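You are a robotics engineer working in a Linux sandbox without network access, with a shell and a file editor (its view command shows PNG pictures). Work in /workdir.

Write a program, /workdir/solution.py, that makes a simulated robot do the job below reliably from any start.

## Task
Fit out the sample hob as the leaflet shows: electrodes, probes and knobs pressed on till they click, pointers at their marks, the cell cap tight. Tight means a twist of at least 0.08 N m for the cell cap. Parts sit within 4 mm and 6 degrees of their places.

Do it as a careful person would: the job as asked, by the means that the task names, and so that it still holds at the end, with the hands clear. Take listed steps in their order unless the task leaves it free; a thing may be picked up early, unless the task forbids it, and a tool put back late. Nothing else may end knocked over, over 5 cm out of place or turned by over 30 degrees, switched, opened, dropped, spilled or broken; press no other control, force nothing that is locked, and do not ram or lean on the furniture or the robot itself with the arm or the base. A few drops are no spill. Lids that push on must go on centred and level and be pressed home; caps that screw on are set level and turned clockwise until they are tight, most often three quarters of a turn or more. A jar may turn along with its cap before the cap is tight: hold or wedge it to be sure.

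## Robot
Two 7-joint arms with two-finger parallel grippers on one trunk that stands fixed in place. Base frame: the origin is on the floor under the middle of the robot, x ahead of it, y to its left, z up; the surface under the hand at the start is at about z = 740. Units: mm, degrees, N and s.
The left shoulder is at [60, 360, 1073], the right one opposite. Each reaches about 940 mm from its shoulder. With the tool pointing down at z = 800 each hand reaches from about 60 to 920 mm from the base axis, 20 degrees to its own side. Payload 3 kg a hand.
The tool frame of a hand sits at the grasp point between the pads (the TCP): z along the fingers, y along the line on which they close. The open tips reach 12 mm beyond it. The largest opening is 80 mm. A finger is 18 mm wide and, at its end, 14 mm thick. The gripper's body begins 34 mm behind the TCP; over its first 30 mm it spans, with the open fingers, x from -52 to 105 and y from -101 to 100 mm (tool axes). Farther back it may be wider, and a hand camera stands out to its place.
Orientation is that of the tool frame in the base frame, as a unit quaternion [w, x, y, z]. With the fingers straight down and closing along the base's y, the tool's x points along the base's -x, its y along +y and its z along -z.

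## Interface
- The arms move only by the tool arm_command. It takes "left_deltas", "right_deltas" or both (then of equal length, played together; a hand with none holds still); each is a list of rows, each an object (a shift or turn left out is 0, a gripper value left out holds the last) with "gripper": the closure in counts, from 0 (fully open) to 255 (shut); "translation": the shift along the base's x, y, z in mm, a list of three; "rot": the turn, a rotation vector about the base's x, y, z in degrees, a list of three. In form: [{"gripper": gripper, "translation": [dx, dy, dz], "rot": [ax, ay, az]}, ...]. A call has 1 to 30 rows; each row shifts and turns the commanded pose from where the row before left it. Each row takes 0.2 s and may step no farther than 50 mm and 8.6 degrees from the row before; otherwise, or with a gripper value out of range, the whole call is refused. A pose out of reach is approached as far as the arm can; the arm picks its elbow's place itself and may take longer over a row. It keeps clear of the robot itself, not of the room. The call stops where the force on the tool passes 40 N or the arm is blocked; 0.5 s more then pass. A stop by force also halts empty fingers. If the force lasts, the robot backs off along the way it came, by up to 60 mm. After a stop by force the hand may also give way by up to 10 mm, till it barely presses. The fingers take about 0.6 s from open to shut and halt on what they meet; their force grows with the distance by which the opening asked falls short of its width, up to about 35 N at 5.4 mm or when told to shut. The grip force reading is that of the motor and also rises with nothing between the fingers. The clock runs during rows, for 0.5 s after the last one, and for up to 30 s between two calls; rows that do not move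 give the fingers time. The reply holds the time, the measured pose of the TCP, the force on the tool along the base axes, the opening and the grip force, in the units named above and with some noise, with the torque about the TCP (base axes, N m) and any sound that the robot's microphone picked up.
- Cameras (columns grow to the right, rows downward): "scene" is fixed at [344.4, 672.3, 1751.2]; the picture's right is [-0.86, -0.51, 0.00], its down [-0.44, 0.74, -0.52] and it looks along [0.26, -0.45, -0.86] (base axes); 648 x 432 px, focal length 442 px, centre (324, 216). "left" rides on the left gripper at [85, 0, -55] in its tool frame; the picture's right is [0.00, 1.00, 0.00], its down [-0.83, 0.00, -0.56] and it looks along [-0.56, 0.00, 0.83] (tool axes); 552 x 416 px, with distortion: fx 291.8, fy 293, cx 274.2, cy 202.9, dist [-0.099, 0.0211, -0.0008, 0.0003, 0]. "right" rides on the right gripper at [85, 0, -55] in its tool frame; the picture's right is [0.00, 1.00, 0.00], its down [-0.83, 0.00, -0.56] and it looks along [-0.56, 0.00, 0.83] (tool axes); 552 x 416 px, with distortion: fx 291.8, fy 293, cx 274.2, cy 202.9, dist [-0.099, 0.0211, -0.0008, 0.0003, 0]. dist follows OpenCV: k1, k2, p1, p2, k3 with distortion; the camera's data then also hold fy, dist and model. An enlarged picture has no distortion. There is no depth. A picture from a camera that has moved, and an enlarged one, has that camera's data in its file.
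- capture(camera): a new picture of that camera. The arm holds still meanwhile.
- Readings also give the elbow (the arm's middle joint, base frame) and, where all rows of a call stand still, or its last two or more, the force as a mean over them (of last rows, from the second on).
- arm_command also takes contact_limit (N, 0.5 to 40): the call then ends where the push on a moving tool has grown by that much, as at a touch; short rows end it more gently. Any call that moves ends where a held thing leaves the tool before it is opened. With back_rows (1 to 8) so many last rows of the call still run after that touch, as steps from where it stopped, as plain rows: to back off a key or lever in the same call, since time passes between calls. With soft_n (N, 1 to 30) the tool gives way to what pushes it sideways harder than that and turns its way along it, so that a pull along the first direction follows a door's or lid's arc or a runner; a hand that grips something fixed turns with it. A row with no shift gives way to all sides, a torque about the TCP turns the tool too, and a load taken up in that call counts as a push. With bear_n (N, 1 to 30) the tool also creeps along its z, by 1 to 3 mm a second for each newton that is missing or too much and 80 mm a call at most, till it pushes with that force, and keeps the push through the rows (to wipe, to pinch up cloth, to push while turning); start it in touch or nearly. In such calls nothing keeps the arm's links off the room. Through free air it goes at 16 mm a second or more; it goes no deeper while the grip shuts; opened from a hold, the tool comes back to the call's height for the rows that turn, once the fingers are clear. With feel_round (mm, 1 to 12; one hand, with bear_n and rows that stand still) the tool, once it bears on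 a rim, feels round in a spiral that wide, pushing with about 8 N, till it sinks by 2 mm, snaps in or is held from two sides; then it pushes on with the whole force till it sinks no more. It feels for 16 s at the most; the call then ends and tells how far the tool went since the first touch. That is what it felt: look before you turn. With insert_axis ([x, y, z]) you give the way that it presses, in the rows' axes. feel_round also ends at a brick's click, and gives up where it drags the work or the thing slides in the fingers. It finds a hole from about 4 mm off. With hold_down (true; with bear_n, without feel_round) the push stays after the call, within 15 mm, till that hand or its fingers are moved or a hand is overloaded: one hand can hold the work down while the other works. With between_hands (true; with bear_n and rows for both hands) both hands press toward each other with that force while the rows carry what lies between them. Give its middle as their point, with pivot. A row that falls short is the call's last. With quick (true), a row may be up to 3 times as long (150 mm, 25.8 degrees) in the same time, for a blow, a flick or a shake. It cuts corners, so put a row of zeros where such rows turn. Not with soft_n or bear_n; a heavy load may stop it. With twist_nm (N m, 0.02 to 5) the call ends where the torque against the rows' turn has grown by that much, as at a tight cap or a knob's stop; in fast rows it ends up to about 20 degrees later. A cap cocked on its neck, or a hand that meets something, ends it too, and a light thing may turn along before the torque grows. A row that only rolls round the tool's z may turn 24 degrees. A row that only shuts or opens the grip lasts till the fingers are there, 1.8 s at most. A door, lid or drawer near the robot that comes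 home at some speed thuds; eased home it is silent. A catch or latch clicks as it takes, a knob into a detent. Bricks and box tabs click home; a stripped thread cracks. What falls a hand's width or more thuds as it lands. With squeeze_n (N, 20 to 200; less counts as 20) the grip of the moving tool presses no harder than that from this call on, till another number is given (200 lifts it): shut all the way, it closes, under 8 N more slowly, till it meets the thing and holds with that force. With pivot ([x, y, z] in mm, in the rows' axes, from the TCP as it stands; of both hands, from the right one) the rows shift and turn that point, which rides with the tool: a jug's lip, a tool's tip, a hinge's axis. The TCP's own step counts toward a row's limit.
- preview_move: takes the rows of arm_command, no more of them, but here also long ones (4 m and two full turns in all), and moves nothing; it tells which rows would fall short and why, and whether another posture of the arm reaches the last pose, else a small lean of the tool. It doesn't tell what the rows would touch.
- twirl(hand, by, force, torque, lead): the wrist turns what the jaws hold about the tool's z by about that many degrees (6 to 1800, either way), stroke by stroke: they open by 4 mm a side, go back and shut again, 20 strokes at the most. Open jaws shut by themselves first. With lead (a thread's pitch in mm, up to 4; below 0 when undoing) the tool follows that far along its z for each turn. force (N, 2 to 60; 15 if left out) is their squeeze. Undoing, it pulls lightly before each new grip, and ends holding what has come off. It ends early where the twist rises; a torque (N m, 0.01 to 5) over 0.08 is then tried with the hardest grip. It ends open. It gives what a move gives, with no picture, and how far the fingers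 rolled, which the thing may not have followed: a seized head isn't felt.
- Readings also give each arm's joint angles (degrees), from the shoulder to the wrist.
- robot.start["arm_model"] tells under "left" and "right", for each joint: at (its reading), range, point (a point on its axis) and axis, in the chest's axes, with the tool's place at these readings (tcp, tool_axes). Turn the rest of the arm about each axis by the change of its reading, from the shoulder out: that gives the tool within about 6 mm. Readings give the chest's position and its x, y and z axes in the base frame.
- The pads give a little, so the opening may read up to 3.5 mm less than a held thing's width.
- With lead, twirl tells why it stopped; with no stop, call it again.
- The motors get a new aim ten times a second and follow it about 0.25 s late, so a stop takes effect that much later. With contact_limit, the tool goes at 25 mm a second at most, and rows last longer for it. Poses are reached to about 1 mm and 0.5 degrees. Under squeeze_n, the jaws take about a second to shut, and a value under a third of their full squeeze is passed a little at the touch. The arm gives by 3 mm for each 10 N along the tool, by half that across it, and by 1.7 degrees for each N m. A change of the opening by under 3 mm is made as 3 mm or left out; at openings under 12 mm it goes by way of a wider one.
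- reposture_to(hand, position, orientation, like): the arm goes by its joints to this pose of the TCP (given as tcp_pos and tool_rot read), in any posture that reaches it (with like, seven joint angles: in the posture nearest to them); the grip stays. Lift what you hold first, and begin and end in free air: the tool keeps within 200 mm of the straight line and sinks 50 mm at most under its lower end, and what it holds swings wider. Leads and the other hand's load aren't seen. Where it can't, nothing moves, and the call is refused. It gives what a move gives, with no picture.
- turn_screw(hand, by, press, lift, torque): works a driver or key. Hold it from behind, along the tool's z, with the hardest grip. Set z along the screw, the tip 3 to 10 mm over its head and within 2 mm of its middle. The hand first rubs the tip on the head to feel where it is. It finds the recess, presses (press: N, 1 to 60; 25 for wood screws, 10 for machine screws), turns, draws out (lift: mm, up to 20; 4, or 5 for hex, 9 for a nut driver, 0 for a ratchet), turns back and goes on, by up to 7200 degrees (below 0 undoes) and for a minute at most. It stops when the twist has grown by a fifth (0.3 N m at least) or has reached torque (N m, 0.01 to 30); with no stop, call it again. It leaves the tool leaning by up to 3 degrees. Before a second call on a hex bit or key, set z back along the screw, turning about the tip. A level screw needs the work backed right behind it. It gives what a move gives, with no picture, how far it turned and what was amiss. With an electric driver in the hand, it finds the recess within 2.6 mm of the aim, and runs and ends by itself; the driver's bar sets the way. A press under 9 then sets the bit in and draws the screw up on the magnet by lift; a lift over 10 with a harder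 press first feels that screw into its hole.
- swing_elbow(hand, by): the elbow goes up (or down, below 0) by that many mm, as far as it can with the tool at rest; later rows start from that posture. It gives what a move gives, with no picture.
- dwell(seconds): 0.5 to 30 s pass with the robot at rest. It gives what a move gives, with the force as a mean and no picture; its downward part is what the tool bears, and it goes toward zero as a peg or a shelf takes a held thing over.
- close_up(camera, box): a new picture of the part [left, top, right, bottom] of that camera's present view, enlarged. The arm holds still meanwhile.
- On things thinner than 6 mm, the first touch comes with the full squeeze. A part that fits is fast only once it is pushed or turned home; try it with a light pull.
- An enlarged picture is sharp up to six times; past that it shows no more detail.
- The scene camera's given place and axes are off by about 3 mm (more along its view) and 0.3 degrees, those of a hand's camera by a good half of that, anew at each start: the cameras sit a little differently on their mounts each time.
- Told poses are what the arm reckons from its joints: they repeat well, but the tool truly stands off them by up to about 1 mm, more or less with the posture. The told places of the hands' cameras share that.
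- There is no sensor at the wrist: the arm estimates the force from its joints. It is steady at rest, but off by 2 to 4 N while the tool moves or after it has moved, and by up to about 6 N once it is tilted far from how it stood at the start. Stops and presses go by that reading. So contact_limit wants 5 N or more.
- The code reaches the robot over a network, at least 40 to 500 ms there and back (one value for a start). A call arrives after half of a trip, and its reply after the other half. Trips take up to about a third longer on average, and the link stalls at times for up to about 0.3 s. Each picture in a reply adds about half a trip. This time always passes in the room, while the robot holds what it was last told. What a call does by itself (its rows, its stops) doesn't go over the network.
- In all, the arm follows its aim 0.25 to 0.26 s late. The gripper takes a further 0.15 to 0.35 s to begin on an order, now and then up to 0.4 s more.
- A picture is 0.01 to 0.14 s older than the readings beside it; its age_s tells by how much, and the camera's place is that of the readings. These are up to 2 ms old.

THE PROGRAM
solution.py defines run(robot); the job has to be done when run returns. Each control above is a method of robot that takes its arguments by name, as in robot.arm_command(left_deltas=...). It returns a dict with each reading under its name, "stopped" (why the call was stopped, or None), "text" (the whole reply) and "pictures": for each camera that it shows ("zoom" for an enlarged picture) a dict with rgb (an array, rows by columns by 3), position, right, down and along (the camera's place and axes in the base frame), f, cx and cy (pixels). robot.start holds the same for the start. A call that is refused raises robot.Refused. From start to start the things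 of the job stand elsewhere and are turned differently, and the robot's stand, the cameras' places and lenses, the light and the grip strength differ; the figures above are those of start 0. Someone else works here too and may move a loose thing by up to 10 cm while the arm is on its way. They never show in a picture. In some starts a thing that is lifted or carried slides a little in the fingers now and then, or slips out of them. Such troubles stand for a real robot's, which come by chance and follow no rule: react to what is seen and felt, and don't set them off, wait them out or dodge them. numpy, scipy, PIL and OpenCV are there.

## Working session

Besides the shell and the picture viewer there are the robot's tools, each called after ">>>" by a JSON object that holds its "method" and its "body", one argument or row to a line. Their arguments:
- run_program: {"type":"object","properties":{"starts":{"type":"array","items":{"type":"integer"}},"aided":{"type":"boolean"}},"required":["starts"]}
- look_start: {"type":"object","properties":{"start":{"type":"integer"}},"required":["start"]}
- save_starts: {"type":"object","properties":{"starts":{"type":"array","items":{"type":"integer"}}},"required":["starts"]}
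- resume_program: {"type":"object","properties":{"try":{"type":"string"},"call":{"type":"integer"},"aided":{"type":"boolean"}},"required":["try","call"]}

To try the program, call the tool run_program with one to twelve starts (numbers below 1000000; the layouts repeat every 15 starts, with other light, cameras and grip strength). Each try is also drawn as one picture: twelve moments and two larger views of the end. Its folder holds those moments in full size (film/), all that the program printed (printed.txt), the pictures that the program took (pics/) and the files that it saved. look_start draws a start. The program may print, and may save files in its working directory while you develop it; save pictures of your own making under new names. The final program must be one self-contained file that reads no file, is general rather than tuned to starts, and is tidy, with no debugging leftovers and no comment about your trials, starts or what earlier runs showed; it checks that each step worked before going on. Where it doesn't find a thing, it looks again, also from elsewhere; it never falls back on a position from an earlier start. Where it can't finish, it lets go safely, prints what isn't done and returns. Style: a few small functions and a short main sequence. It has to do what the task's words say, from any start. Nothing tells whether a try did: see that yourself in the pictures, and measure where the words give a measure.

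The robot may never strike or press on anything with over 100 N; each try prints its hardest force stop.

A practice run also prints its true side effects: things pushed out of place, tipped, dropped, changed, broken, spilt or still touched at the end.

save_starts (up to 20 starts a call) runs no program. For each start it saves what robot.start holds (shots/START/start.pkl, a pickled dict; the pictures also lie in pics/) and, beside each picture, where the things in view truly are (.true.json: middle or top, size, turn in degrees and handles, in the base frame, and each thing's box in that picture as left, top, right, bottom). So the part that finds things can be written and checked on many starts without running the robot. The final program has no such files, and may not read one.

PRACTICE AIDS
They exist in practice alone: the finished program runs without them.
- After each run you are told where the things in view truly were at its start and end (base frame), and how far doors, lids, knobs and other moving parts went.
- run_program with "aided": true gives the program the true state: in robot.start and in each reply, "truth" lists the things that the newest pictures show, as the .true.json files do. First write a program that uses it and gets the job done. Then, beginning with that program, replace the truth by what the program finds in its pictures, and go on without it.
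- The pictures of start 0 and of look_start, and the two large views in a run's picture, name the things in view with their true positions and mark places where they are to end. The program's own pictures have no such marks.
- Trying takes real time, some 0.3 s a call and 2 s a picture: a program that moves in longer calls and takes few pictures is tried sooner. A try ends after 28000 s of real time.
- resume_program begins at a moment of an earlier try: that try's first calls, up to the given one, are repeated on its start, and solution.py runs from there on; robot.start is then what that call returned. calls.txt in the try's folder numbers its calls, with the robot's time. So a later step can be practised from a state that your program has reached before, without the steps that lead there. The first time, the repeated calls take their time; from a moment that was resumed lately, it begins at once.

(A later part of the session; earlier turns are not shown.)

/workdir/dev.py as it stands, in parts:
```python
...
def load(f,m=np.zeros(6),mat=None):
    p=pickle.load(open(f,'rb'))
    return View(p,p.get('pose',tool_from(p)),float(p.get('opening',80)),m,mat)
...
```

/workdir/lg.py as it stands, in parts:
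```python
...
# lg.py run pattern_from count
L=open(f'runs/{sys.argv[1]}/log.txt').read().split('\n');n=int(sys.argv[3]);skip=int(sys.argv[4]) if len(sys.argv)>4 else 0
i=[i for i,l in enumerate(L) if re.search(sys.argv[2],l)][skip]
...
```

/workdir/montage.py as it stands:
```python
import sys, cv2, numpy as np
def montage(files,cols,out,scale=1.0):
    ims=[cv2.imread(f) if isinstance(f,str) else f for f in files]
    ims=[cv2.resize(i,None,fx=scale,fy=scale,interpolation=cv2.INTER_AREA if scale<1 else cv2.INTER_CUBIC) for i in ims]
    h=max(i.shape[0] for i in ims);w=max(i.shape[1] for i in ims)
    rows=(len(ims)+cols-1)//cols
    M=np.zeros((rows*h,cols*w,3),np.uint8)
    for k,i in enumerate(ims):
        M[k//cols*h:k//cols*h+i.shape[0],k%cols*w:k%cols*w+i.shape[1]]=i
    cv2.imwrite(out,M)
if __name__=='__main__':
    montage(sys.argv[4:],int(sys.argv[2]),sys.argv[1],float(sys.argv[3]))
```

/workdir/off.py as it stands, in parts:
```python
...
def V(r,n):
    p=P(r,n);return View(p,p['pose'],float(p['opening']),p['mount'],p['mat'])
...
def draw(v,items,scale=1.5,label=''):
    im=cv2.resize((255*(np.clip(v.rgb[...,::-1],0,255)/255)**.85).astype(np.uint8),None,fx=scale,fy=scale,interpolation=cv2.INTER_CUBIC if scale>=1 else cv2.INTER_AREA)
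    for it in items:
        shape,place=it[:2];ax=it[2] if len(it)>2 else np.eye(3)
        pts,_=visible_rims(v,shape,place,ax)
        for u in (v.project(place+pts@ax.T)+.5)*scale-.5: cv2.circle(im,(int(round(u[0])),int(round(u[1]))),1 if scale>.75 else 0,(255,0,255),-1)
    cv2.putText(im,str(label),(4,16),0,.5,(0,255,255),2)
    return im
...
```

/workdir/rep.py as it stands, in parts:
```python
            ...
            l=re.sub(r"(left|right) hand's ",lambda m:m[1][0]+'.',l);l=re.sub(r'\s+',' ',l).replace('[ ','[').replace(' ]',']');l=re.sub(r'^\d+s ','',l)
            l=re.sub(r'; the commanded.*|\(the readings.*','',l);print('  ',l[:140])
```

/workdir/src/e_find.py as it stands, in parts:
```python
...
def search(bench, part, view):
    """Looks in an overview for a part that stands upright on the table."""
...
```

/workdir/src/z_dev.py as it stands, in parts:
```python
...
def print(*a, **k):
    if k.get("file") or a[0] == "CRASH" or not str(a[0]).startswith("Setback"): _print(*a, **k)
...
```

>>> {"method": "run_program", "body": {
  "starts": [2,3,4,5,6,7],
  "aided": true
}}

```text
start 2: the program ran to its end; ended at 520 s after 217 calls; force stops 2, the hardest at 40 N; side effects: none; picture: runs/026_start2/film.png
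truly, at the start (base frame, mm): drip pan middle [641.0, 436.0, 747.0], turned -86.0 degrees; burner crown middle [865.0, 623.0, 753.0], turned -120.0 degrees; flame ring middle [702.0, 585.0, 746.0], turned -76.0 degrees; centre cap middle [597.0, 275.0, 748.0], turned -122.0 degrees; pan support middle [830.0, 422.0, 769.0], turned -88.0 degrees; knob seal middle [568.0, 552.0, 743.0], turned -82.0 degrees; drip pan middle [648.0, -247.0, 747.0], turned -81.0 degrees; burner crown middle [872.0, -410.0, 753.0], turned -103.0 degrees; flame ring middle [708.0, -410.0, 746.0], turned -92.0 degrees; centre cap middle [561.0, -73.0, 748.0], turned -69.0 degrees; pan support middle [844.0, -233.0, 769.0], turned -96.0 degrees; knob seal middle [597.0, -373.0, 743.0], turned -53.0 degrees; igniter cell middle [588.0, 100.0, 769.0], turned -90.0 degrees; burner electrode middle [588.0, 195.0, 767.0], turned -90.0 degrees; flame probe middle [588.0, 150.0, 767.0], turned -90.0 degrees; pointer knob middle [588.0, 328.0, 751.0], turned -90.0 degrees
truly, at the end (base frame, mm): drip pan middle [641.0, 436.0, 747.0], turned -86.0 degrees; burner crown middle [865.0, 623.0, 753.0], turned -120.0 degrees; flame ring middle [702.0, 585.0, 746.0], turned -76.0 degrees; centre cap middle [597.0, 275.0, 748.0], turned -122.0 degrees; pan support middle [832.0, 424.0, 769.0], turned -88.0 degrees; knob seal middle [568.0, 552.0, 743.0], turned -82.0 degrees; drip pan middle [648.0, -247.0, 747.0], turned -81.0 degrees; burner crown middle [872.0, -410.0, 753.0], turned -103.0 degrees; flame ring middle [708.0, -410.0, 746.0], turned -92.0 degrees; centre cap middle [561.0, -73.0, 748.0], turned -69.0 degrees; pan support middle [844.0, -233.0, 769.0], turned -96.0 degrees;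 knob seal middle [597.0, -373.0, 743.0], turned -53.0 degrees; igniter cell middle [587.0, 100.0, 769.0], turned 105.0 degrees; burner electrode middle [751.0, 391.0, 745.0], turned 48.0 degrees; flame probe middle [787.0, 224.0, 822.0], turned -106.0 degrees; pointer knob middle [588.0, 328.0, 751.0], turned -90.0 degrees
Not done: left hand's cell, left hand's electrode, right hand's flame probe, right hand's electrode, left hand's cell cap, left hand's drip pan, left hand's crown, left hand's centre cap, left hand's flame ring, left hand's pan support, left hand's knob seal, left hand's knob, right hand's drip pan, right hand's crown, right hand's centre cap, right hand's flame ring, right hand's pan support, right hand's knob seal, right hand's knob.

start 3: the program ran to its end; ended at 422 s after 222 calls; force stops 0; side effects: none; picture: runs/026_start3/film.png
truly, at the start (base frame, mm): drip pan middle [623.0, 443.0, 747.0], turned -100.0 degrees; burner crown middle [902.0, 621.0, 753.0], turned -60.0 degrees; flame ring middle [689.0, 623.0, 746.0], turned -82.0 degrees; centre cap middle [599.0, 277.0, 748.0], turned -100.0 degrees; pan support middle [821.0, 427.0, 769.0], turned -89.0 degrees; knob seal middle [569.0, 588.0, 743.0], turned -78.0 degrees; drip pan middle [624.0, -245.0, 747.0], turned -100.0 degrees; burner crown middle [874.0, -424.0, 753.0], turned -78.0 degrees; flame ring middle [704.0, -410.0, 746.0], turned -109.0 degrees; centre cap middle [602.0, -60.0, 748.0], turned -72.0 degrees; pan support middle [845.0, -232.0, 769.0], turned -91.0 degrees; knob seal middle [587.0, -375.0, 743.0], turned -54.0 degrees; igniter cell middle [588.0, 100.0, 769.0], turned -90.0 degrees; burner electrode middle [588.0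, 195.0, 767.0], turned -90.0 degrees; flame probe middle [588.0, 150.0, 767.0], turned -90.0 degrees; pointer knob middle [595.0, 328.0, 751.0], turned -90.0 degrees
truly, at the end (base frame, mm): drip pan middle [623.0, 443.0, 747.0], turned -100.0 degrees; burner crown middle [902.0, 621.0, 753.0], turned -60.0 degrees; flame ring middle [689.0, 623.0, 746.0], turned -82.0 degrees; centre cap middle [599.0, 277.0, 748.0], turned -100.0 degrees; pan support middle [821.0, 427.0, 769.0], turned -89.0 degrees; knob seal middle [569.0, 588.0, 743.0], turned -78.0 degrees; drip pan middle [624.0, -245.0, 747.0], turned -100.0 degrees; burner crown middle [874.0, -424.0, 753.0], turned -78.0 degrees; flame ring middle [704.0, -410.0, 746.0], turned -109.0 degrees; centre cap middle [607.0, -65.0, 748.0], turned -66.0 degrees; pan support middle [845.0, -232.0, 769.0], turned -91.0 degrees; knob seal middle [587.0, -375.0, 743.0], turned -54.0 degrees; igniter cell middle [588.0, 101.0, 769.0], turned 105.0 degrees; burner electrode middle [832.0, 222.0, 822.0], turned -87.0 degrees; flame probe middle [789.0, 222.0, 822.0], turned -105.0 degrees; pointer knob middle [595.0, 328.0, 751.0], turned -90.0 degrees
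Not done: left hand's cell, right hand's electrode, left hand's cell cap, left hand's drip pan, left hand's crown, left hand's centre cap, left hand's flame ring, left hand's pan support, left hand's knob seal, left hand's knob, right hand's drip pan, right hand's crown, right hand's centre cap, right hand's flame ring, right hand's pan support, right hand's knob seal, right hand's knob.

start 4: the program ran to its end; ended at 238 s after 124 calls; force stops 0; side effects: none; picture: runs/026_start4/film.png
truly, at the start (base frame, mm): drip pan middle [614.0, 432.0, 747.0], turned -92.0 degrees; burner crown middle [862.0, 616.0, 753.0], turned -66.0 degrees; flame ring middle [702.0, 589.0, 746.0], turned -99.0 degrees; centre cap middle [562.0, 260.0, 748.0], turned -69.0 degrees; pan support middle [818.0, 436.0, 769.0], turned -92.0 degrees; knob seal middle [593.0, 611.0, 743.0], turned -121.0 degrees; drip pan middle [651.0, -248.0, 747.0], turned -98.0 degrees; burner crown middle [832.0, -393.0, 753.0], turned -83.0 degrees; flame ring middle [706.0, -417.0, 746.0], turned -79.0 degrees; centre cap middle [564.0, -59.0, 748.0], turned -82.0 degrees; pan support middle [846.0, -237.0, 769.0], turned -84.0 degrees; knob seal middle [586.0, -409.0, 743.0], turned -84.0 degrees; igniter cell middle [588.0, 100.0, 769.0], turned -90.0 degrees; burner electrode middle [588.0, 195.0, 767.0], turned -90.0 degrees; flame probe middle [588.0, 150.0, 767.0], turned -90.0 degrees; pointer knob middle [593.0, 316.0, 751.0], turned -99.0 degrees
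truly, at the end (base frame, mm): drip pan middle [614.0, 432.0, 747.0], turned -92.0 degrees; burner crown middle [862.0, 616.0, 753.0], turned -66.0 degrees; flame ring middle [702.0, 589.0, 746.0], turned -99.0 degrees; centre cap middle [562.0, 260.0, 748.0], turned -69.0 degrees; pan support middle [818.0, 436.0, 769.0], turned -92.0 degrees; knob seal middle [593.0, 611.0, 743.0], turned -121.0 degrees; drip pan middle [651.0, -248.0, 747.0], turned -98.0 degrees; burner crown middle [832.0, -393.0, 753.0], turned -83.0 degrees; flame ring middle [706.0, -417.0, 746.0], turned -79.0 degrees; centre cap middle [564.0, -59.0, 748.0], turned -82.0 degrees; pan support middle [846.0, -237.0, 769.0], turned -84.0 degrees; knob seal middle [586.0, -409.0, 743.0], turned -84.0 degrees; igniter cell middle [589.0, 100.0, 769.0], turned 91.0 degrees; burner electrode middle [588.0, 195.0, 767.0], turned -90.0 degrees; flame probe middle [619.0, 168.0, 748.0], turned -92.0 degrees; pointer knob middle [593.0, 316.0, 751.0], turned -99.0 degrees
Not done: left hand's cell, left hand's flame probe, left hand's electrode, right hand's flame probe, right hand's electrode, left hand's cell cap, left hand's drip pan, left hand's crown, left hand's centre cap, left hand's flame ring, left hand's pan support, left hand's knob seal, left hand's knob, right hand's drip pan, right hand's crown, right hand's centre cap, right hand's flame ring, right hand's pan support, right hand's knob seal, right hand's knob.

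start 5: the program ran to its end; ended at 329 s after 171 calls; force stops 0; side effects: none; picture: runs/026_start5/film.png
truly, at the start (base frame, mm): drip pan middle [634.0, 437.0, 747.0], turned -90.0 degrees; burner crown middle [827.0, 621.0, 753.0], turned -100.0 degrees; flame ring middle [688.0, 600.0, 746.0], turned -108.0 degrees; centre cap middle [555.0, 258.0, 748.0], turned -78.0 degrees; pan support middle [830.0, 435.0, 769.0], turned -90.0 degrees; knob seal middle [587.0, 560.0, 743.0], turned -107.0 degrees; drip pan middle [628.0, -234.0, 747.0], turned -88.0 degrees; burner crown middle [890.0, -400.0, 753.0], turned -82.0 degrees; flame ring middle [711.0, -429.0, 746.0], turned -95.0 degrees; centre cap middle [586.0, -66.0, 748.0], turned -91.0 degrees; pan support middle [826.0, -225.0, 769.0], turned -97.0 degrees; knob seal middle [592.0, -397.0, 743.0], turned -88.0 degrees; igniter cell middle [588.0, 100.0, 769.0], turned -90.0 degrees; burner electrode middle [588.0, 195.0, 767.0], turned -90.0 degrees; flame probe middle [588.0, 150.0, 767.0], turned -90.0 degrees; pointer knob middle [611.0, 305.0, 751.0], turned -99.0 degrees
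truly, at the end (base frame, mm): drip pan middle [634.0, 437.0, 747.0], turned -90.0 degrees; burner crown middle [827.0, 621.0, 753.0], turned -100.0 degrees; flame ring middle [688.0, 600.0, 746.0], turned -108.0 degrees; centre cap middle [555.0, 258.0, 748.0], turned -78.0 degrees; pan support middle [830.0, 435.0, 769.0], turned -90.0 degrees; knob seal middle [587.0, 560.0, 743.0], turned -107.0 degrees; drip pan middle [628.0, -234.0, 747.0], turned -88.0 degrees; burner crown middle [890.0, -400.0, 753.0], turned -82.0 degrees; flame ring middle [711.0, -429.0, 746.0], turned -95.0 degrees; centre cap middle [582.0, -66.0, 748.0], turned -95.0 degrees; pan support middle [826.0, -225.0, 769.0], turned -97.0 degrees; knob seal middle [592.0, -397.0, 743.0], turned -88.0 degrees; igniter cell middle [589.0, 99.0, 769.0], turned 90.0 degrees; burner electrode middle [586.0, 213.0, 750.0], turned -100.0 degrees; flame probe middle [750.0, 231.0, 822.0], turned -92.0 degrees; pointer knob middle [529.0, 307.0, 751.0], turned -106.0 degrees
Not done: left hand's cell, left hand's electrode, right hand's flame probe, right hand's electrode, left hand's cell cap, left hand's drip pan, left hand's crown, left hand's centre cap, left hand's flame ring, left hand's pan support, left hand's knob seal, left hand's knob, right hand's drip pan, right hand's crown, right hand's centre cap, right hand's flame ring, right hand's pan support, right hand's knob seal, right hand's knob.

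start 6: the program ran to its end; ended at 916 s after 409 calls; force stops 0; side effects: none; picture: runs/026_start6/film.png
truly, at the start (base frame, mm): drip pan middle [635.0, 454.0, 747.0], turned -88.0 degrees; burner crown middle [833.0, 626.0, 753.0], turned -124.0 degrees; flame ring middle [713.0, 629.0, 746.0], turned -91.0 degrees; centre cap middle [612.0, 277.0, 748.0], turned -80.0 degrees; pan support middle [827.0, 432.0, 769.0], turned -92.0 degrees; knob seal middle [616.0, 587.0, 743.0], turned -64.0 degrees; drip pan middle [676.0, -243.0, 747.0], turned -99.0 degrees; burner crown middle [835.0, -402.0, 753.0], turned -83.0 degrees; flame ring middle [706.0, -406.0, 746.0], turned -77.0 degrees; centre cap middle [559.0, -76.0, 748.0], turned -85.0 degrees; pan support middle [863.0, -247.0, 769.0], turned -94.0 degrees; knob seal middle [592.0, -391.0, 743.0], turned -70.0 degrees; igniter cell middle [588.0, 100.0, 769.0], turned -90.0 degrees; burner electrode middle [588.0, 195.0, 767.0], turned -90.0 degrees; flame probe middle [588.0, 150.0, 767.0], turned -90.0 degrees; pointer knob middle [608.0, 343.0, 751.0], turned -69.0 degrees
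truly, at the end (base frame, mm): drip pan middle [635.0, 454.0, 747.0], turned -88.0 degrees; burner crown middle [833.0, 626.0, 753.0], turned -124.0 degrees; flame ring middle [713.0, 629.0, 746.0], turned -91.0 degrees; pan support middle [827.0, 432.0, 769.0], turned -92.0 degrees; knob seal middle [616.0, 587.0, 743.0], turned -64.0 degrees; drip pan middle [676.0, -243.0, 747.0], turned -99.0 degrees; burner crown middle [835.0, -402.0, 753.0], turned -83.0 degrees; flame ring middle [706.0, -406.0, 746.0], turned -77.0 degrees; centre cap middle [559.0, -76.0, 748.0], turned -85.0 degrees; pan support middle [863.0, -247.0, 769.0], turned -94.0 degrees; knob seal middle [592.0, -391.0, 743.0], turned -70.0 degrees; igniter cell middle [589.0, 100.0, 769.0], turned 90.0 degrees; burner electrode middle [588.0, 195.0, 767.0], turned -90.0 degrees; flame probe middle [636.0, 160.0, 758.0], turned -89.0 degrees; pointer knob middle [608.0, 343.0, 751.0], turned -69.0 degrees; burner electrode middle [588.0, 5.0, 767.0], turned -90.0 degrees
Not done: left hand's cell, left hand's flame probe, left hand's electrode, right hand's flame probe, right hand's electrode, left hand's cell cap, left hand's drip pan, left hand's crown, left hand's centre cap, left hand's flame ring, left hand's pan support, left hand's knob seal, left hand's knob, right hand's drip pan, right hand's crown, right hand's centre cap, right hand's flame ring, right hand's pan support, right hand's knob seal, right hand's knob.

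start 7: the program ran to its end; ended at 298 s after 145 calls; force stops 0; side effects: none; picture: runs/026_start7/film.png
truly, at the start (base frame, mm): drip pan middle [615.0, 436.0, 747.0], turned -90.0 degrees; burner crown middle [850.0, 614.0, 753.0], turned -57.0 degrees; flame ring middle [707.0, 597.0, 746.0], turned -91.0 degrees; centre cap middle [607.0, 266.0, 748.0], turned -61.0 degrees; pan support middle [817.0, 440.0, 769.0], turned -89.0 degrees; knob seal middle [562.0, 569.0, 743.0], turned -95.0 degrees; drip pan middle [653.0, -255.0, 747.0], turned -87.0 degrees; burner crown middle [918.0, -399.0, 753.0], turned -64.0 degrees; flame ring middle [700.0, -421.0, 746.0], turned -104.0 degrees; centre cap middle [575.0, -76.0, 748.0], turned -99.0 degrees; pan support middle [835.0, -232.0, 769.0], turned -92.0 degrees; knob seal middle [582.0, -401.0, 743.0], turned -78.0 degrees; igniter cell middle [588.0, 100.0, 769.0], turned -90.0 degrees; burner electrode middle [588.0, 195.0, 767.0], turned -90.0 degrees; flame probe middle [588.0, 150.0, 767.0], turned -90.0 degrees; pointer knob middle [603.0, 325.0, 751.0], turned -79.0 degrees
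truly, at the end (base frame, mm): drip pan middle [615.0, 436.0, 747.0], turned -90.0 degrees; burner crown middle [850.0, 614.0, 753.0], turned -57.0 degrees; flame ring middle [707.0, 597.0, 746.0], turned -91.0 degrees; centre cap middle [607.0, 266.0, 748.0], turned -61.0 degrees; pan support middle [817.0, 440.0, 769.0], turned -89.0 degrees; knob seal middle [562.0, 569.0, 743.0], turned -95.0 degrees; drip pan middle [653.0, -255.0, 747.0], turned -87.0 degrees; burner crown middle [918.0, -399.0, 753.0], turned -64.0 degrees; flame ring middle [700.0, -421.0, 746.0], turned -104.0 degrees; centre cap middle [575.0, -76.0, 748.0], turned -99.0 degrees; pan support middle [835.0, -232.0, 769.0], turned -92.0 degrees; knob seal middle [582.0, -401.0, 743.0], turned -78.0 degrees; igniter cell middle [589.0, 100.0, 769.0], turned 97.0 degrees; burner electrode middle [679.0, 230.0, 803.0], turned 81.0 degrees; flame probe middle [789.0, 222.0, 822.0], turned -85.0 degrees; pointer knob middle [603.0, 325.0, 751.0], turned -79.0 degrees
Not done: left hand's cell, left hand's electrode, right hand's flame probe, right hand's electrode, left hand's cell cap, left hand's drip pan, left hand's crown, left hand's centre cap, left hand's flame ring, left hand's pan support, left hand's knob seal, left hand's knob, right hand's drip pan, right hand's crown, right hand's centre cap, right hand's flame ring, right hand's pan support, right hand's knob seal, right hand's knob.
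```

```bash
cd /workdir && cat > cl.py <<'E'
import sys,re
# cl.py run first_call last_call : compact log
L=open(f'runs/{sys.argv[1]}/log.txt').read().split('\n')
a=sys.argv[2];n=int(sys.argv[3]);skip=int(sys.argv[4]) if len(sys.argv)>4 else 0
i=[i for i,l in enumerate(L) if re.search(a,l)][skip];k=0
for l in L[i:]:
    if re.search('on purpose|FELL|heard: snap|END',l) or not l.strip(): continue
    l=re.sub(r"(the )?(left|right) hand's (flame |knob (?=seal)|drip |pan (?=sup))?",lambda m:m[2][0]+'.',l);l=re.sub(r'; the commanded.*|\(the readings.*','',l)
    l=re.sub(r'-?\d+\.\d*',lambda m:(f'{float(m[0]):.0f}' if abs(float(m[0]))>=3 else m[0].rstrip('.')),l)
    l=re.sub(r'\s+',' ',l).replace('[ ','[').replace(' ]',']').replace(',','');l=re.sub(r'^\d+s ','',l).replace('electrode','E').replace('probe','P').replace('SETBACK','SB')
    if 'TRUTH' in l: l='   T'+l.split('TRUTH')[1].replace('(','').replace(')','')
    print(l[:120]);k+=1
    if k>=n:break
E
for s in 2 4 7; do echo == $s; python cl.py 026_start$s DROP 22; done
```

```text
== 2
c80 p20 DROP l.E 3
   T [[623 205 746] 91]
c90 p22 EXAM l.E [711 208 819] [675 211 847] 95 0.12
   T [[623 205 746] 91]
c96 p25 EXAM l.E [634 205 761] [645 204 746] 91 0.7
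c96 p25 PLAN l.E [645 204 746] 46 [618 204 756 10 25 4] 29
c101 p25 ! left hand out of reach approached as far as the arm can: row 26 (row 26: joint 5 at its end (1 is at the shou
c102 p25 ! left hand out of reach approached as far as the arm can: row 1 (row 1: joint 5 at its end (1 is at the should
c102 p25 ASIDE l.E [680 230 798] 26 -> 45 5 [677 221 824 -52 13 57]
c106 p25 UNTWIST [-20 70 66 95 -104 114 14]
   T [[690 279 804] 91]
c112 p27 EXAM l.E [680 230 817] [643 240 811] 93 0.17
   T [[690 279 804] 91]
c118 p30 EXAM l.E [598 32 745] [576 40 772] 94 0.36
   T [[690 279 804] 91]
c122 p32 EXAM l.E [685 176 819] [686 168 820] 122 0.27
   T [[690 279 804] 91]
c126 p34 EXAM l.E [691 8 803] [692 31 816] 110 0.19
   T [[690 279 804] 91]
c130 p36 EXAM l.E [682 29 803] [688 23 810] 2.36 0.31
   T [[690 279 804] 91]
c136 p39 EXAM l.E [577 58 745] [587 51 762] 6 0.46
== 4
c62 p17 DROP l.P 2
   T [[619 168 748] 81]
c72 p19 EXAM l.P [709 193 819] [674 184 820] 98 0.18
   T [[619 168 748] 81]
c78 p22 EXAM l.P [625 172 761] [641 168 744] 83 0.7
c78 p22 PLAN l.P [641 168 744] 59 [615 168 759 -10 15 -2.6] 28
c80 p22 SB l.P the fingers met something above l.P
   T [[619 168 748] 81]
c90 p24 EXAM l.P [619 168 747] [640 168 744] 82 0.64
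c90 p24 PLAN l.P [640 168 744] 58 [615 168 759 -10 15 -2.6] 27
c92 p24 SB l.P the fingers met something above l.P
   T [[619 168 748] 81]
c102 p26 EXAM l.P [619 168 746] [640 168 744] 81 0.69
c102 p26 PLAN l.P [640 168 744] 52 [615 168 760 -10 20 -4] 27
c104 p26 SB l.P the fingers met something above l.P
   T [[619 168 748] 81]
c114 p28 EXAM l.P [619 168 747] [640 168 744] 82 0.65
c114 p28 PLAN l.P [640 168 744] 53 [615 168 760 -10 20 -4] 27
c116 p28 SB l.P the fingers met something above l.P
== 7
c71 p17 DROP l.E 4
   T [[705 206 804] 91]
c81 p19 EXAM l.E [750 213 819] [783 223 816] 88 0.27
   T [[705 206 804] 91]
c87 p22 EXAM l.E [691 210 819] [683 205 804] 91 0.72
c87 p22 PLAN l.E [683 205 804] 38 [711 206 815 -170 -25 -4] 27
c89 p22 SB l.E the fingers met something above l.E
   T [[705 206 804] 91]
c99 p24 EXAM l.E [705 206 804] [684 205 804] 91 0.76
c99 p24 PLAN l.E [684 205 804] 36 [710 206 814 -180 -15 0] 22
c103 p24 ASIDE l.E [679 230 798] 91 -> 90 2.84 [674 231 814 -10 14 -2.5]
   T [[679 230 803] 91]
c111 p26 EXAM l.E [679 230 803] [700 226 804] 91 0.7
c111 p26 PLAN l.E [700 226 804] 2.19 [672 230 814 -10 44 -8] 21
c113 p26 ! left hand out of reach approached as far as the arm can: row 5 (row 5: joint 6 at its end (1 is at the should
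c113 p26 SB l.E a pose was out of reach
   T [[679 230 803] 91]
c123 p28 EXAM l.E [678 229 804] [699 226 804] 91 0.7
c123 p28 PLAN l.E [699 226 804] 2.43 [672 230 815 -10 44 -8] 21
c125 p28 ! left hand out of reach approached as far as the arm can: row 5 (row 5: joint 6 at its end (1 is at the should
c125 p28 SB l.E a pose was out of reach
   T [[679 230 803] 91]
```

```bash
cd /workdir && python - <<'E'
import pickle,numpy as np
np.set_printoptions(precision=2,suppress=True)
s=pickle.load(open('shots/2/start.pkl','rb'))
m=s['arm_model']['left']
print(m.keys() if isinstance(m,dict) else type(m))
for j in m['joints']: print({k:np.round(v,2).tolist() for k,v in j.items()})
print({k:v for k,v in m.items() if k!='joints'})
E
grep -h "out of reach" runs/026_start7/log.txt runs/026_start2/log.txt| cut -c1-330 | sort -u | head -4; awk '$1>=110 && $1<=114' runs/026_start7/moves.txt;  awk '$1>=99 && $1<=105' runs/026_start2/moves.txt
python - <<'E'
import glob,re,numpy as np
J=np.array([list(map(int,re.findall(r'\[([^\]]*)\]',l)[-1].split())) for f in glob.glob('/workdir/runs/024*/moves.txt') for l in open(f)])
print(J.min(0),J.max(0))
E
```

```text
dict_keys(['at', 'range', 'point', 'axis', 'slides', 'tcp', 'tool_axes'])
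214s c101 p25   ! left hand out of reach, approached as far as the arm can: row 26 (row 26: joint 5 at its end (1 is at the shoulder); short by 2.0 mm and 8.0 degrees)
215s c102 p25   ! left hand out of reach, approached as far as the arm can: row 1 (row 1: joint 5 at its end (1 is at the shoulder); short by 26.0 mm and 0.0 degrees)
233s c113 p26   ! left hand out of reach, approached as far as the arm can: row 5 (row 5: joint 6 at its end (1 is at the shoulder); short by 11.0 mm and 0.0 degrees)
233s c113 p26 SETBACK left hand's electrode a pose was out of reach
110 223 arm_com left 14  [654.8 274.7 935.2] [-1.  -0.4  0.3] 79.8 0.1 [  3  14   5 127  -1  24 -94] 
112 231 arm_com left 14  [671.3 230.6 864.8] [-1.9  1.2 -1. ] 20.6 0.0 [ -4  34  22 132  23 -31 -25] 
113 233 arm_com left 6 6 [672.  230.  833.8] [-2.8  1.1  0.7] 20.6 0.1 [ 14  37  -1 131   3 -32   0] 
114 234 arm_com left 3  [672.  230.  833.8] [-2.7  1.1  0.8] 20.6 0.0 [ 14  37  -1 131   3 -32   0] 
99 204 arm_com left 1  [618.1 204.1 755.4] [ 0.8 -1.4 -0.7] 9.6 41.7 [ 42  42 -16 126  44  -8  -3] 
100 205 arm_com left 2  [617.7 204.2 775.1] [ 0.7 -0.6 -1.2] 9.6 41.7 [ 46  40 -20 128  44  -6  -3] 
101 214 arm_com left 30  [586.1 198.2 854.7] [ 1.7 -1.5 -0.6] 9.6 42.0 [ -63   60   69  140 -163   47  -39] 
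102 215 arm_com left 3  [585.8 197.3 852.1] [ 1.5 -0.8 -2.2] 9.6 42.2 [ -63   61   69  140 -164   47  -40] 
103 220 arm_com left 20  [676.7 220.6 843.6] [ 1.5 -1.3  0.2] 9.6 41.6 [ -20   70   65   94 -104  113   14] 
104 222 arm_com left 8 6 [676.1 220.7 821.5] [ 2.2 -0.7 -0.2] 9.6 42.5 [ -19   72   64   93 -105  112   15] 
105 224 arm_com left 1  [677.9 221.5 824.4] [5.8 0.8 6. ] 19.7 0.1 [ -19   72   64   93 -105  113   15] 
[ -39  -12  -63   34  -45  -22 -204] [ 79  92  36 141  40  72  21]Traceback (most recent call last):
  File "<stdin>", line 6, in <module>
KeyError: 'joints'
```

```bash
cd /workdir && for s in 3 5 6; do echo == $s; python cl.py 026_start$s DROP 60 | grep -v "^   T\|EXAM.* 0\.[0-3][0-9]*$" | head -24; done
```

```text
== 3
c80 p20 DROP l.E 4
c96 p25 EXAM l.E [712 202 804] [692 205 804] 91 0.7
c96 p25 PLAN l.E [692 205 804] 27 [719 201 814 -190 -25 4] 22
c101 p25 ! left hand out of reach approached as far as the arm can: row 13 (row 13: joint 5 at its end (1 is at the shou
c101 p25 ASIDE l.E [682 231 798] 7 -> 90 3 [676 232 814 -11 24 -1.3]
c105 p25 UNTWIST [-59 79 78 118 -108 61 56]
c111 p27 EXAM l.E [682 231 804] [703 228 804] 91 0.69
c111 p27 PLAN l.E [703 228 804] 2.37 [675 232 815 -10 44 -8] 21
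c118 p27 DOWN l.E 0.46 entry 10 [0.5 0.2 0.5 0.2 0.1 0.1] [-1.1 -1.6 -0.7]
c122 p28 LOC l.E [0.3 0.5 -0] 0.75
c122 p28 PLAN l.E [589 196 746] 6 [589 196 780 -180 0 0] 23
c129 p28 DOWN l.E 0.7 entry 10 [0.1 0.2 0.7 0 0.1 -0.1] [-2.9 0.7 5]
c130 p28 PRESS [833 223 831 -180 0.6 -0.1] [-2.8 0.4 4] True
c135 p29 LOC r.P [-0.6 0.3 -0] 0.56
c135 p29 PLAN r.P [588 51 746] 9 [589 51 782 -0 -10 0] 23
c142 p29 DOWN r.P 8 entry 10 [-0.5 -0.6 8 0.2 -0.1 0.2] [-1.8 0.8 -0.3]
c143 p29 PRESS [790 -22 835 180 11 0.3] [1.2 2.1 -0.4] True
c147 p30 LOC r.E [-0.2 0.3 0] 0.81
c147 p30 PLAN r.E [589 6 746] 10 [587 6 783 180 20 0] 23
c153 p30 DROP r.E 0
c163 p32 EXAM r.E [588 6 762] [594 10 778] 6 0.48
c163 p32 PLAN r.E [594 10 778] 11 [596 13 815 121 5 -20] 23
c166 p32 SB r.E the fingers didn't close on r.E
c176 p34 EXAM r.E [596 11 800] [597 11 778] 5 0.45
== 5
c71 p17 DROP l.E 3
c91 p24 EXAM l.E [685 30 804] [685 27 792] 4 0.47
c91 p24 PLAN l.E [685 27 792] 8 [685 25 827 -120 0.5 4] 23
c96 p24 ! stopped in row 4 (left hand): the held thing left the tool
c96 p24 SB l.E stopped in row 4 (left hand): the held thing left the tool
c112 p29 EXAM l.E [670 31 820] [671 32 794] 0.48 0.49
c112 p29 PLAN l.E [671 32 794] 6 [671 32 828 -30 -0.1 0.5] 23
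c117 p29 ! stopped in row 3 (left hand): the held thing left the tool
c117 p29 SB l.E stopped in row 3 (left hand): the held thing left the tool
c133 p34 EXAM l.E [673 187 820] [673 192 792] 0.26 0.72
c133 p34 PLAN l.E [673 192 792] 6 [673 192 827 -45 -0.2 -0.1] 23
c138 p34 ! stopped in row 3 (left hand): the held thing left the tool
c138 p34 SB l.E stopped in row 3 (left hand): the held thing left the tool
c158 p41 EXAM l.E [655 191 820] [656 190 794] 0.8 0.57
c158 p41 PLAN l.E [656 190 794] 6 [657 190 829 -60 -0.6 0.5] 23
c163 p41 ! stopped in row 3 (left hand): the held thing left the tool
c163 p41 SB l.E stopped in row 3 (left hand): the held thing left the tool
== 6
c59 p16 DROP l.P 2
c85 p26 EXAM l.P [586 46 761] [588 50 743] 0.18 0.54
c139 p53 SB l.P can't find l.P
c165 p63 EXAM l.P [586 46 761] [587 50 746] 0.36 0.76
c183 p72 UNTWIST [-96 30 47 127 -48 24 -61]
```

```bash
cd /workdir && python cl.py 026_start3 "DROP right" 4; python - <<'E'
from off import *
ims=[draw(V('026_start2',28),[],1,'2:28'),draw(V('026_start6',19),[],1,'6:19')]
for run,n in (('026_start3',31),('026_start3',32),('026_start6',17)):
    ims.append(draw(V(run,n),[],.66,run[4:]+str(n)))
montage(ims,2,'m.png')
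E
awk '$1>=111 && $1<=120' runs/026_start3/moves.txt | cut -c1-140
```

```text
c153 p30 DROP r.E 0
   T [[832 222 822] 0]
c163 p32 EXAM r.E [588 6 762] [594 10 778] 6 0.48
c163 p32 PLAN r.E [594 10 778] 11 [596 13 815 121 5 -20] 23
112 212 arm_com left 14  [675.5 232.2 865.8] [-0.6 -2.2  0.4] 20.7 0.0 [ -40   41   48  118 -135   19  108] 
113 214 arm_com left 6 6 [674.6 233.  814.7] [-1.7 -2.6  0.7] 20.7 0.0 [ -46   55   54  117 -140   28  102] 
114 215 arm_com left 1  [674.6 232.7 814.8] [-1.7 -2.7  1.2] 9.9 30.0 [ -46   55   54  117 -139   28  101] 
115 216 arm_com left 2  [674.3 232.7 834.3] [-0.9 -2.1 -0.5] 9.9 30.5 [ -50   55   58  119 -136   29   97] 
116 222 arm_com left 26  [577.9 195.  798.8] [-1.2 -2.  -1.6] 9.9 29.9 [  -8   29   26  132 -133   35  -34] 
117 223 arm_com left 1  [577.2 194.1 791. ] [-2.3 -2.7 -1.1] 9.9 29.9 [  -8   30   26  132 -135   36  -34] 
118 226 arm_com left 11 6 [578.  194.3 774.9] [-1.1 -1.6 -0.7] 9.9 30.1 [  -7   33   25  131 -136   37  -33] STOP
119 227 arm_com left 1  [578.  194.4 774.9] [-1.2 -1.4 -0.6] 19.7 0.1 [  -7   33   25  131 -136   37  -33] 
120 228 arm_com left 2  [578.  194.6 804.8] [-1.  -1.4 -1.3] 19.7 0.0 [  -8   28   26  132 -133   34  -35] 
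```

View /workdir/m.png

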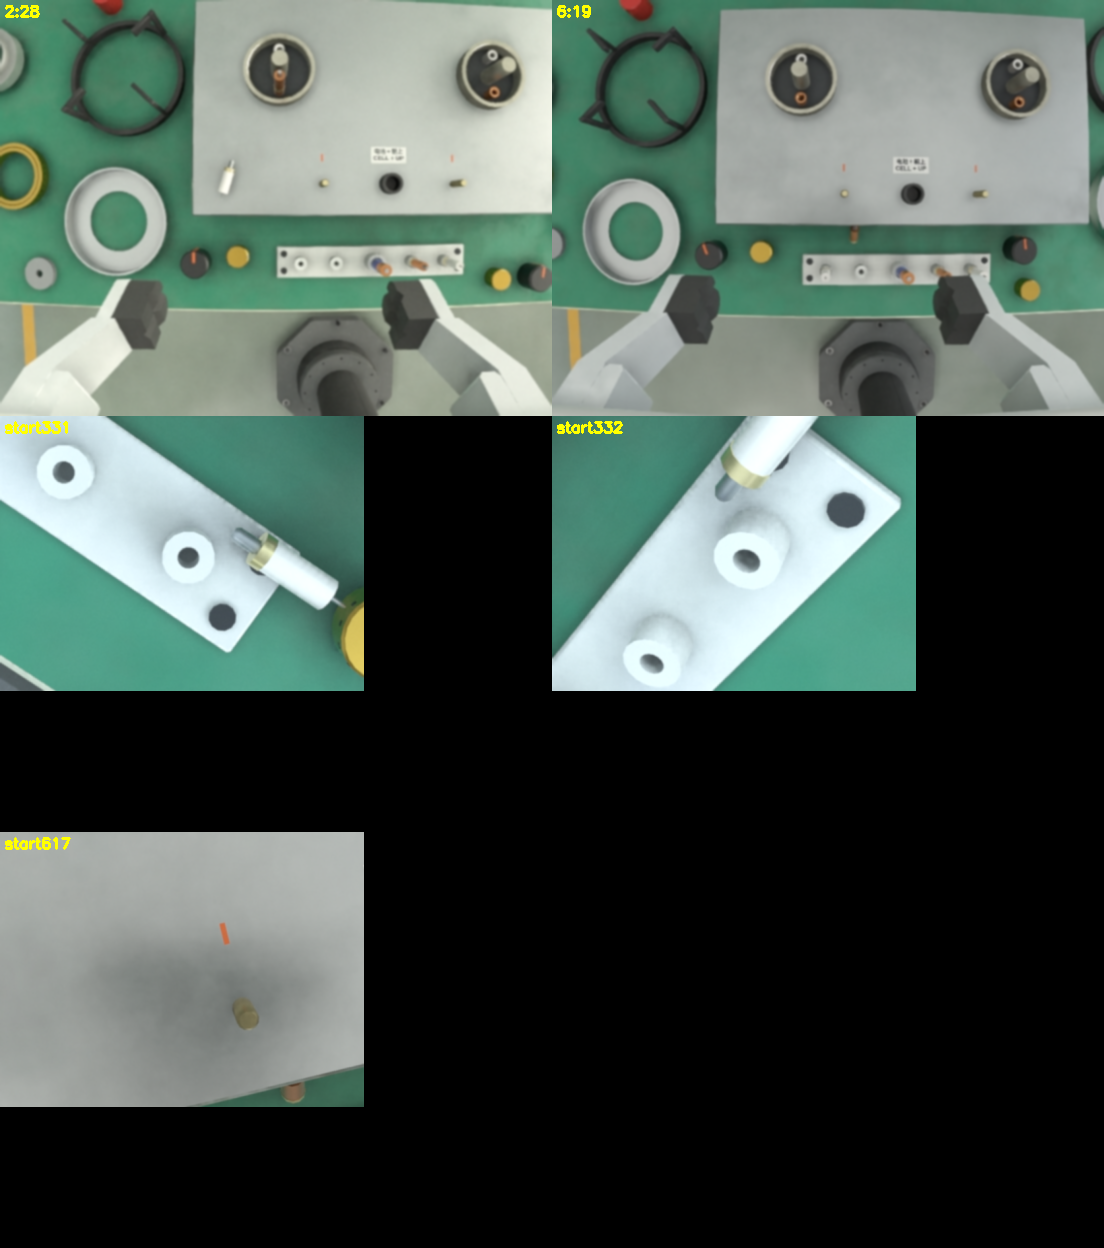

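```bash
cd /workdir && cat off.py t13.py t16.py
```

```text
import pickle,numpy as np,cv2,json,glob,time,sys
exec(''.join(open(f).read() for f in sorted(glob.glob('src/[a-f]_*.py'))))
from montage import montage
np.set_printoptions(precision=1,suppress=True,linewidth=200)
SH={s.name:s for s in globals().values() if isinstance(s,Shape)} if 0 else {s.name:s for s in list(globals().values()) if isinstance(s,Shape)}
def note(*a): print(*[round(float(x),2) if isinstance(x,(float,np.floating)) else x for x in a])
def P(r,n): return pickle.load(open(f'runs/{r}/v{n}.pkl','rb'))
def V(r,n):
    p=P(r,n);return View(p,p['pose'],float(p['opening']),p['mount'],p['mat'])
def FITS(r): return pickle.load(open(f'runs/{r}/fits.pkl','rb'))
def draw(v,items,scale=1.5,label=''):
    im=cv2.resize((255*(np.clip(v.rgb[...,::-1],0,255)/255)**.85).astype(np.uint8),None,fx=scale,fy=scale,interpolation=cv2.INTER_CUBIC if scale>=1 else cv2.INTER_AREA)
    for it in items:
        shape,place=it[:2];ax=it[2] if len(it)>2 else np.eye(3)
        pts,_=visible_rims(v,shape,place,ax)
        for u in (v.project(place+pts@ax.T)+.5)*scale-.5: cv2.circle(im,(int(round(u[0])),int(round(u[1]))),1 if scale>.75 else 0,(255,0,255),-1)
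    cv2.putText(im,str(label),(4,16),0,.5,(0,255,255),2)
    return im
class FakeArm:
    side='x'
    def __init__(s,v): s.v=v;s.pose=v.pose;s.opening=v.opening
    def look(s,*a): return s.v
    def reading(s,n): return 0
TN={'flame probe':'flame probe','electrode':'burner electrode','centre cap':'centre cap','drip pan':'drip pan','crown':'burner crown','flame ring':'flame ring','pan support':'pan support','cell':'igniter cell','cell cap':'cell cap','knob seal':'knob seal','knob':'pointer knob'}
def HT(s): return 58 if s is SUPPORT else s.height
def truth_near(p,shape,at):
    T=[t for t in p['truth'] or [] if t['name']==TN[shape.name]]
    if not T: return None
    t=min(T,key=lambda t:np.linalg.norm(np.array(t['centre'])-at))
    return t if np.linalg.norm(np.array(t['centre'])-at)<45 else None
def held_cases(runs):
    import re
    for r in runs:
        F=FITS(r);first=False
        for l in open(f'runs/{r}/log.txt'):
            if ' PLAN ' in l: first=True
            m=re.match(r'\d+s c\d+ p(\d+) HELD (.*?) \((\w+) hand\) \[(.*?)\] \[(.*?)\]',l)
            if m and first:
                first=False;n=int(m[1]);f=[f for f in F if n in f['views']][-1];p=P(r,n);T=axes_of(p['pose'])
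                d=np.array(m[4].split(),float);w=np.array(m[5].split(),float)
                place=f['place']-T@d;axes=rotation(T@w).T@f['axes'];sh=SH[m[2]]
                yield r,n,sh,m[3],p,place,axes,d,w,f['q']
from off import *
import re
hob=Block(np.array([775,100,798.]),0,(125,215))
def cases():
    for d in sorted(glob.glob('runs/023_*')):
        run=d[5:]
        for l in open(d+'/log.txt'):
            m=re.search(r"p(\d+) DROP (\w+) hand's (.*?) \d \[(.*?)\] \[(.*?)\] \(\[(.*?)\], (\d+)\)",l)
            if m:
                c=np.array(m[6].split(','),float);home=np.array(m[4].split(),float)
                if c[2]>700 and np.linalg.norm((c-home)[:2])<210 and not(m[2]=='right' and c[1]>120): yield run,int(m[1]),SH[m[3]],c,int(m[7]),(home+np.array(m[5].split(),float))/2
def stage1(v,shape,near,step=30,blur=2):
    out=[];tint=cv2.blur(v.colour(shape.colour),(5,5))
    for corner in grid(np.arange(520,980,60),np.arange(-620,820,60),[740]):
        if np.linalg.norm((corner+30-near)[:2])>260: continue
        spots=corner+grid(np.arange(0,60,3),np.arange(0,60,3),[0]);spots[:,2]+=58*hob.covers(spots,0)
        ring=polar((shape.radius+shape.bore)/2*(shape.bore>0),np.arange(0,360,45),min(shape.radius,shape.height))
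        spots=spots[v.sample(tint,spots[:,None]+ring).mean(1)>.15]
        if len(spots): out.append(max(match_pose([v],shape,spots,shape.attitudes(step),blur),key=lambda g:g[0]))
    return sorted(out,key=lambda g:-g[0])
if __name__=='__main__':
  for i,(run,n,sh,c,tilt,near) in enumerate(cases()):
    if i%2!=int(sys.argv[1]): continue
    t=time.time();g=stage1(V(run,n),sh,near)
    d=[np.linalg.norm((p+a[:,2]*sh.height/2-c)[:2]) for s,p,a in g]
    k=next((i for i,x in enumerate(d) if x<15),-1)
    print(run[-2:],n,sh.name[:9],tilt,'rank',k,*((round(g[k][0],2),round(d[k]),round(tilt_of(g[k][2]))) if k>=0 else ()),'top',[round(float(x[0]),2) for x in g[:3]],round(time.time()-t))
from t13 import *
def stage1(v,shape,near,step=22.5,blur=2):
    out=[];tint=cv2.blur(v.colour(list(shape.stripes)[-1]),(3,3))
    for corner in grid(np.arange(520,980,60),np.arange(-620,820,60),[740]):
        if np.linalg.norm((corner+30-near)[:2])>260: continue
        spots=corner+grid(np.arange(0,60,3),np.arange(0,60,3),[0]);spots[:,2]+=58*hob.covers(spots,0)
        if v.sample(tint,spots).max()>.5: out.append(max(match_pose([v],shape,spots,shape.attitudes(step),blur),key=lambda g:g[0]))
    return sorted(out,key=lambda g:-g[0])
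for i,(run,n,sh,c,tilt,near) in enumerate(cases()):
    if i%2!=int(sys.argv[1]): continue
    v=V(run,n)
    for t in P(run,n)['truth']:
        s=[k for k,x in TN.items() if x==t['name']]
        if s and np.linalg.norm(t['centre']-c)>2 and t['tilt']<5 and SH[s[0]].bore<10: v.blot(v.clear,Thing(SH[s[0]],np.array(t['centre'])-[0,0,SH[s[0]].height/2]).outline(1))
    for s,p in ((NECK,(685,100,798)),(SHAFT,(685,175,798)),(SHAFT,(685,25,798))): v.blot(v.clear,Thing(s,np.array(p)).outline(1))
    t=time.time();g=stage1(v,sh,near)
    d=[np.linalg.norm((p+a[:,2]*sh.height/2-c)[:2]) for s,p,a in g]
    k=next((i for i,x in enumerate(d) if x<15),-1)
    print(run[-2:],n,sh.name[:9],tilt,'rank',k,*((round(g[k][0],2),round(d[k]),round(tilt_of(g[k][2]))) if k>=0 else ()),'top',[(round(float(x[0]),2),*x[1][:2].astype(int).tolist()) for x in g[:3]] if k else round(g[1][0],2),round(time.time()-t))
```

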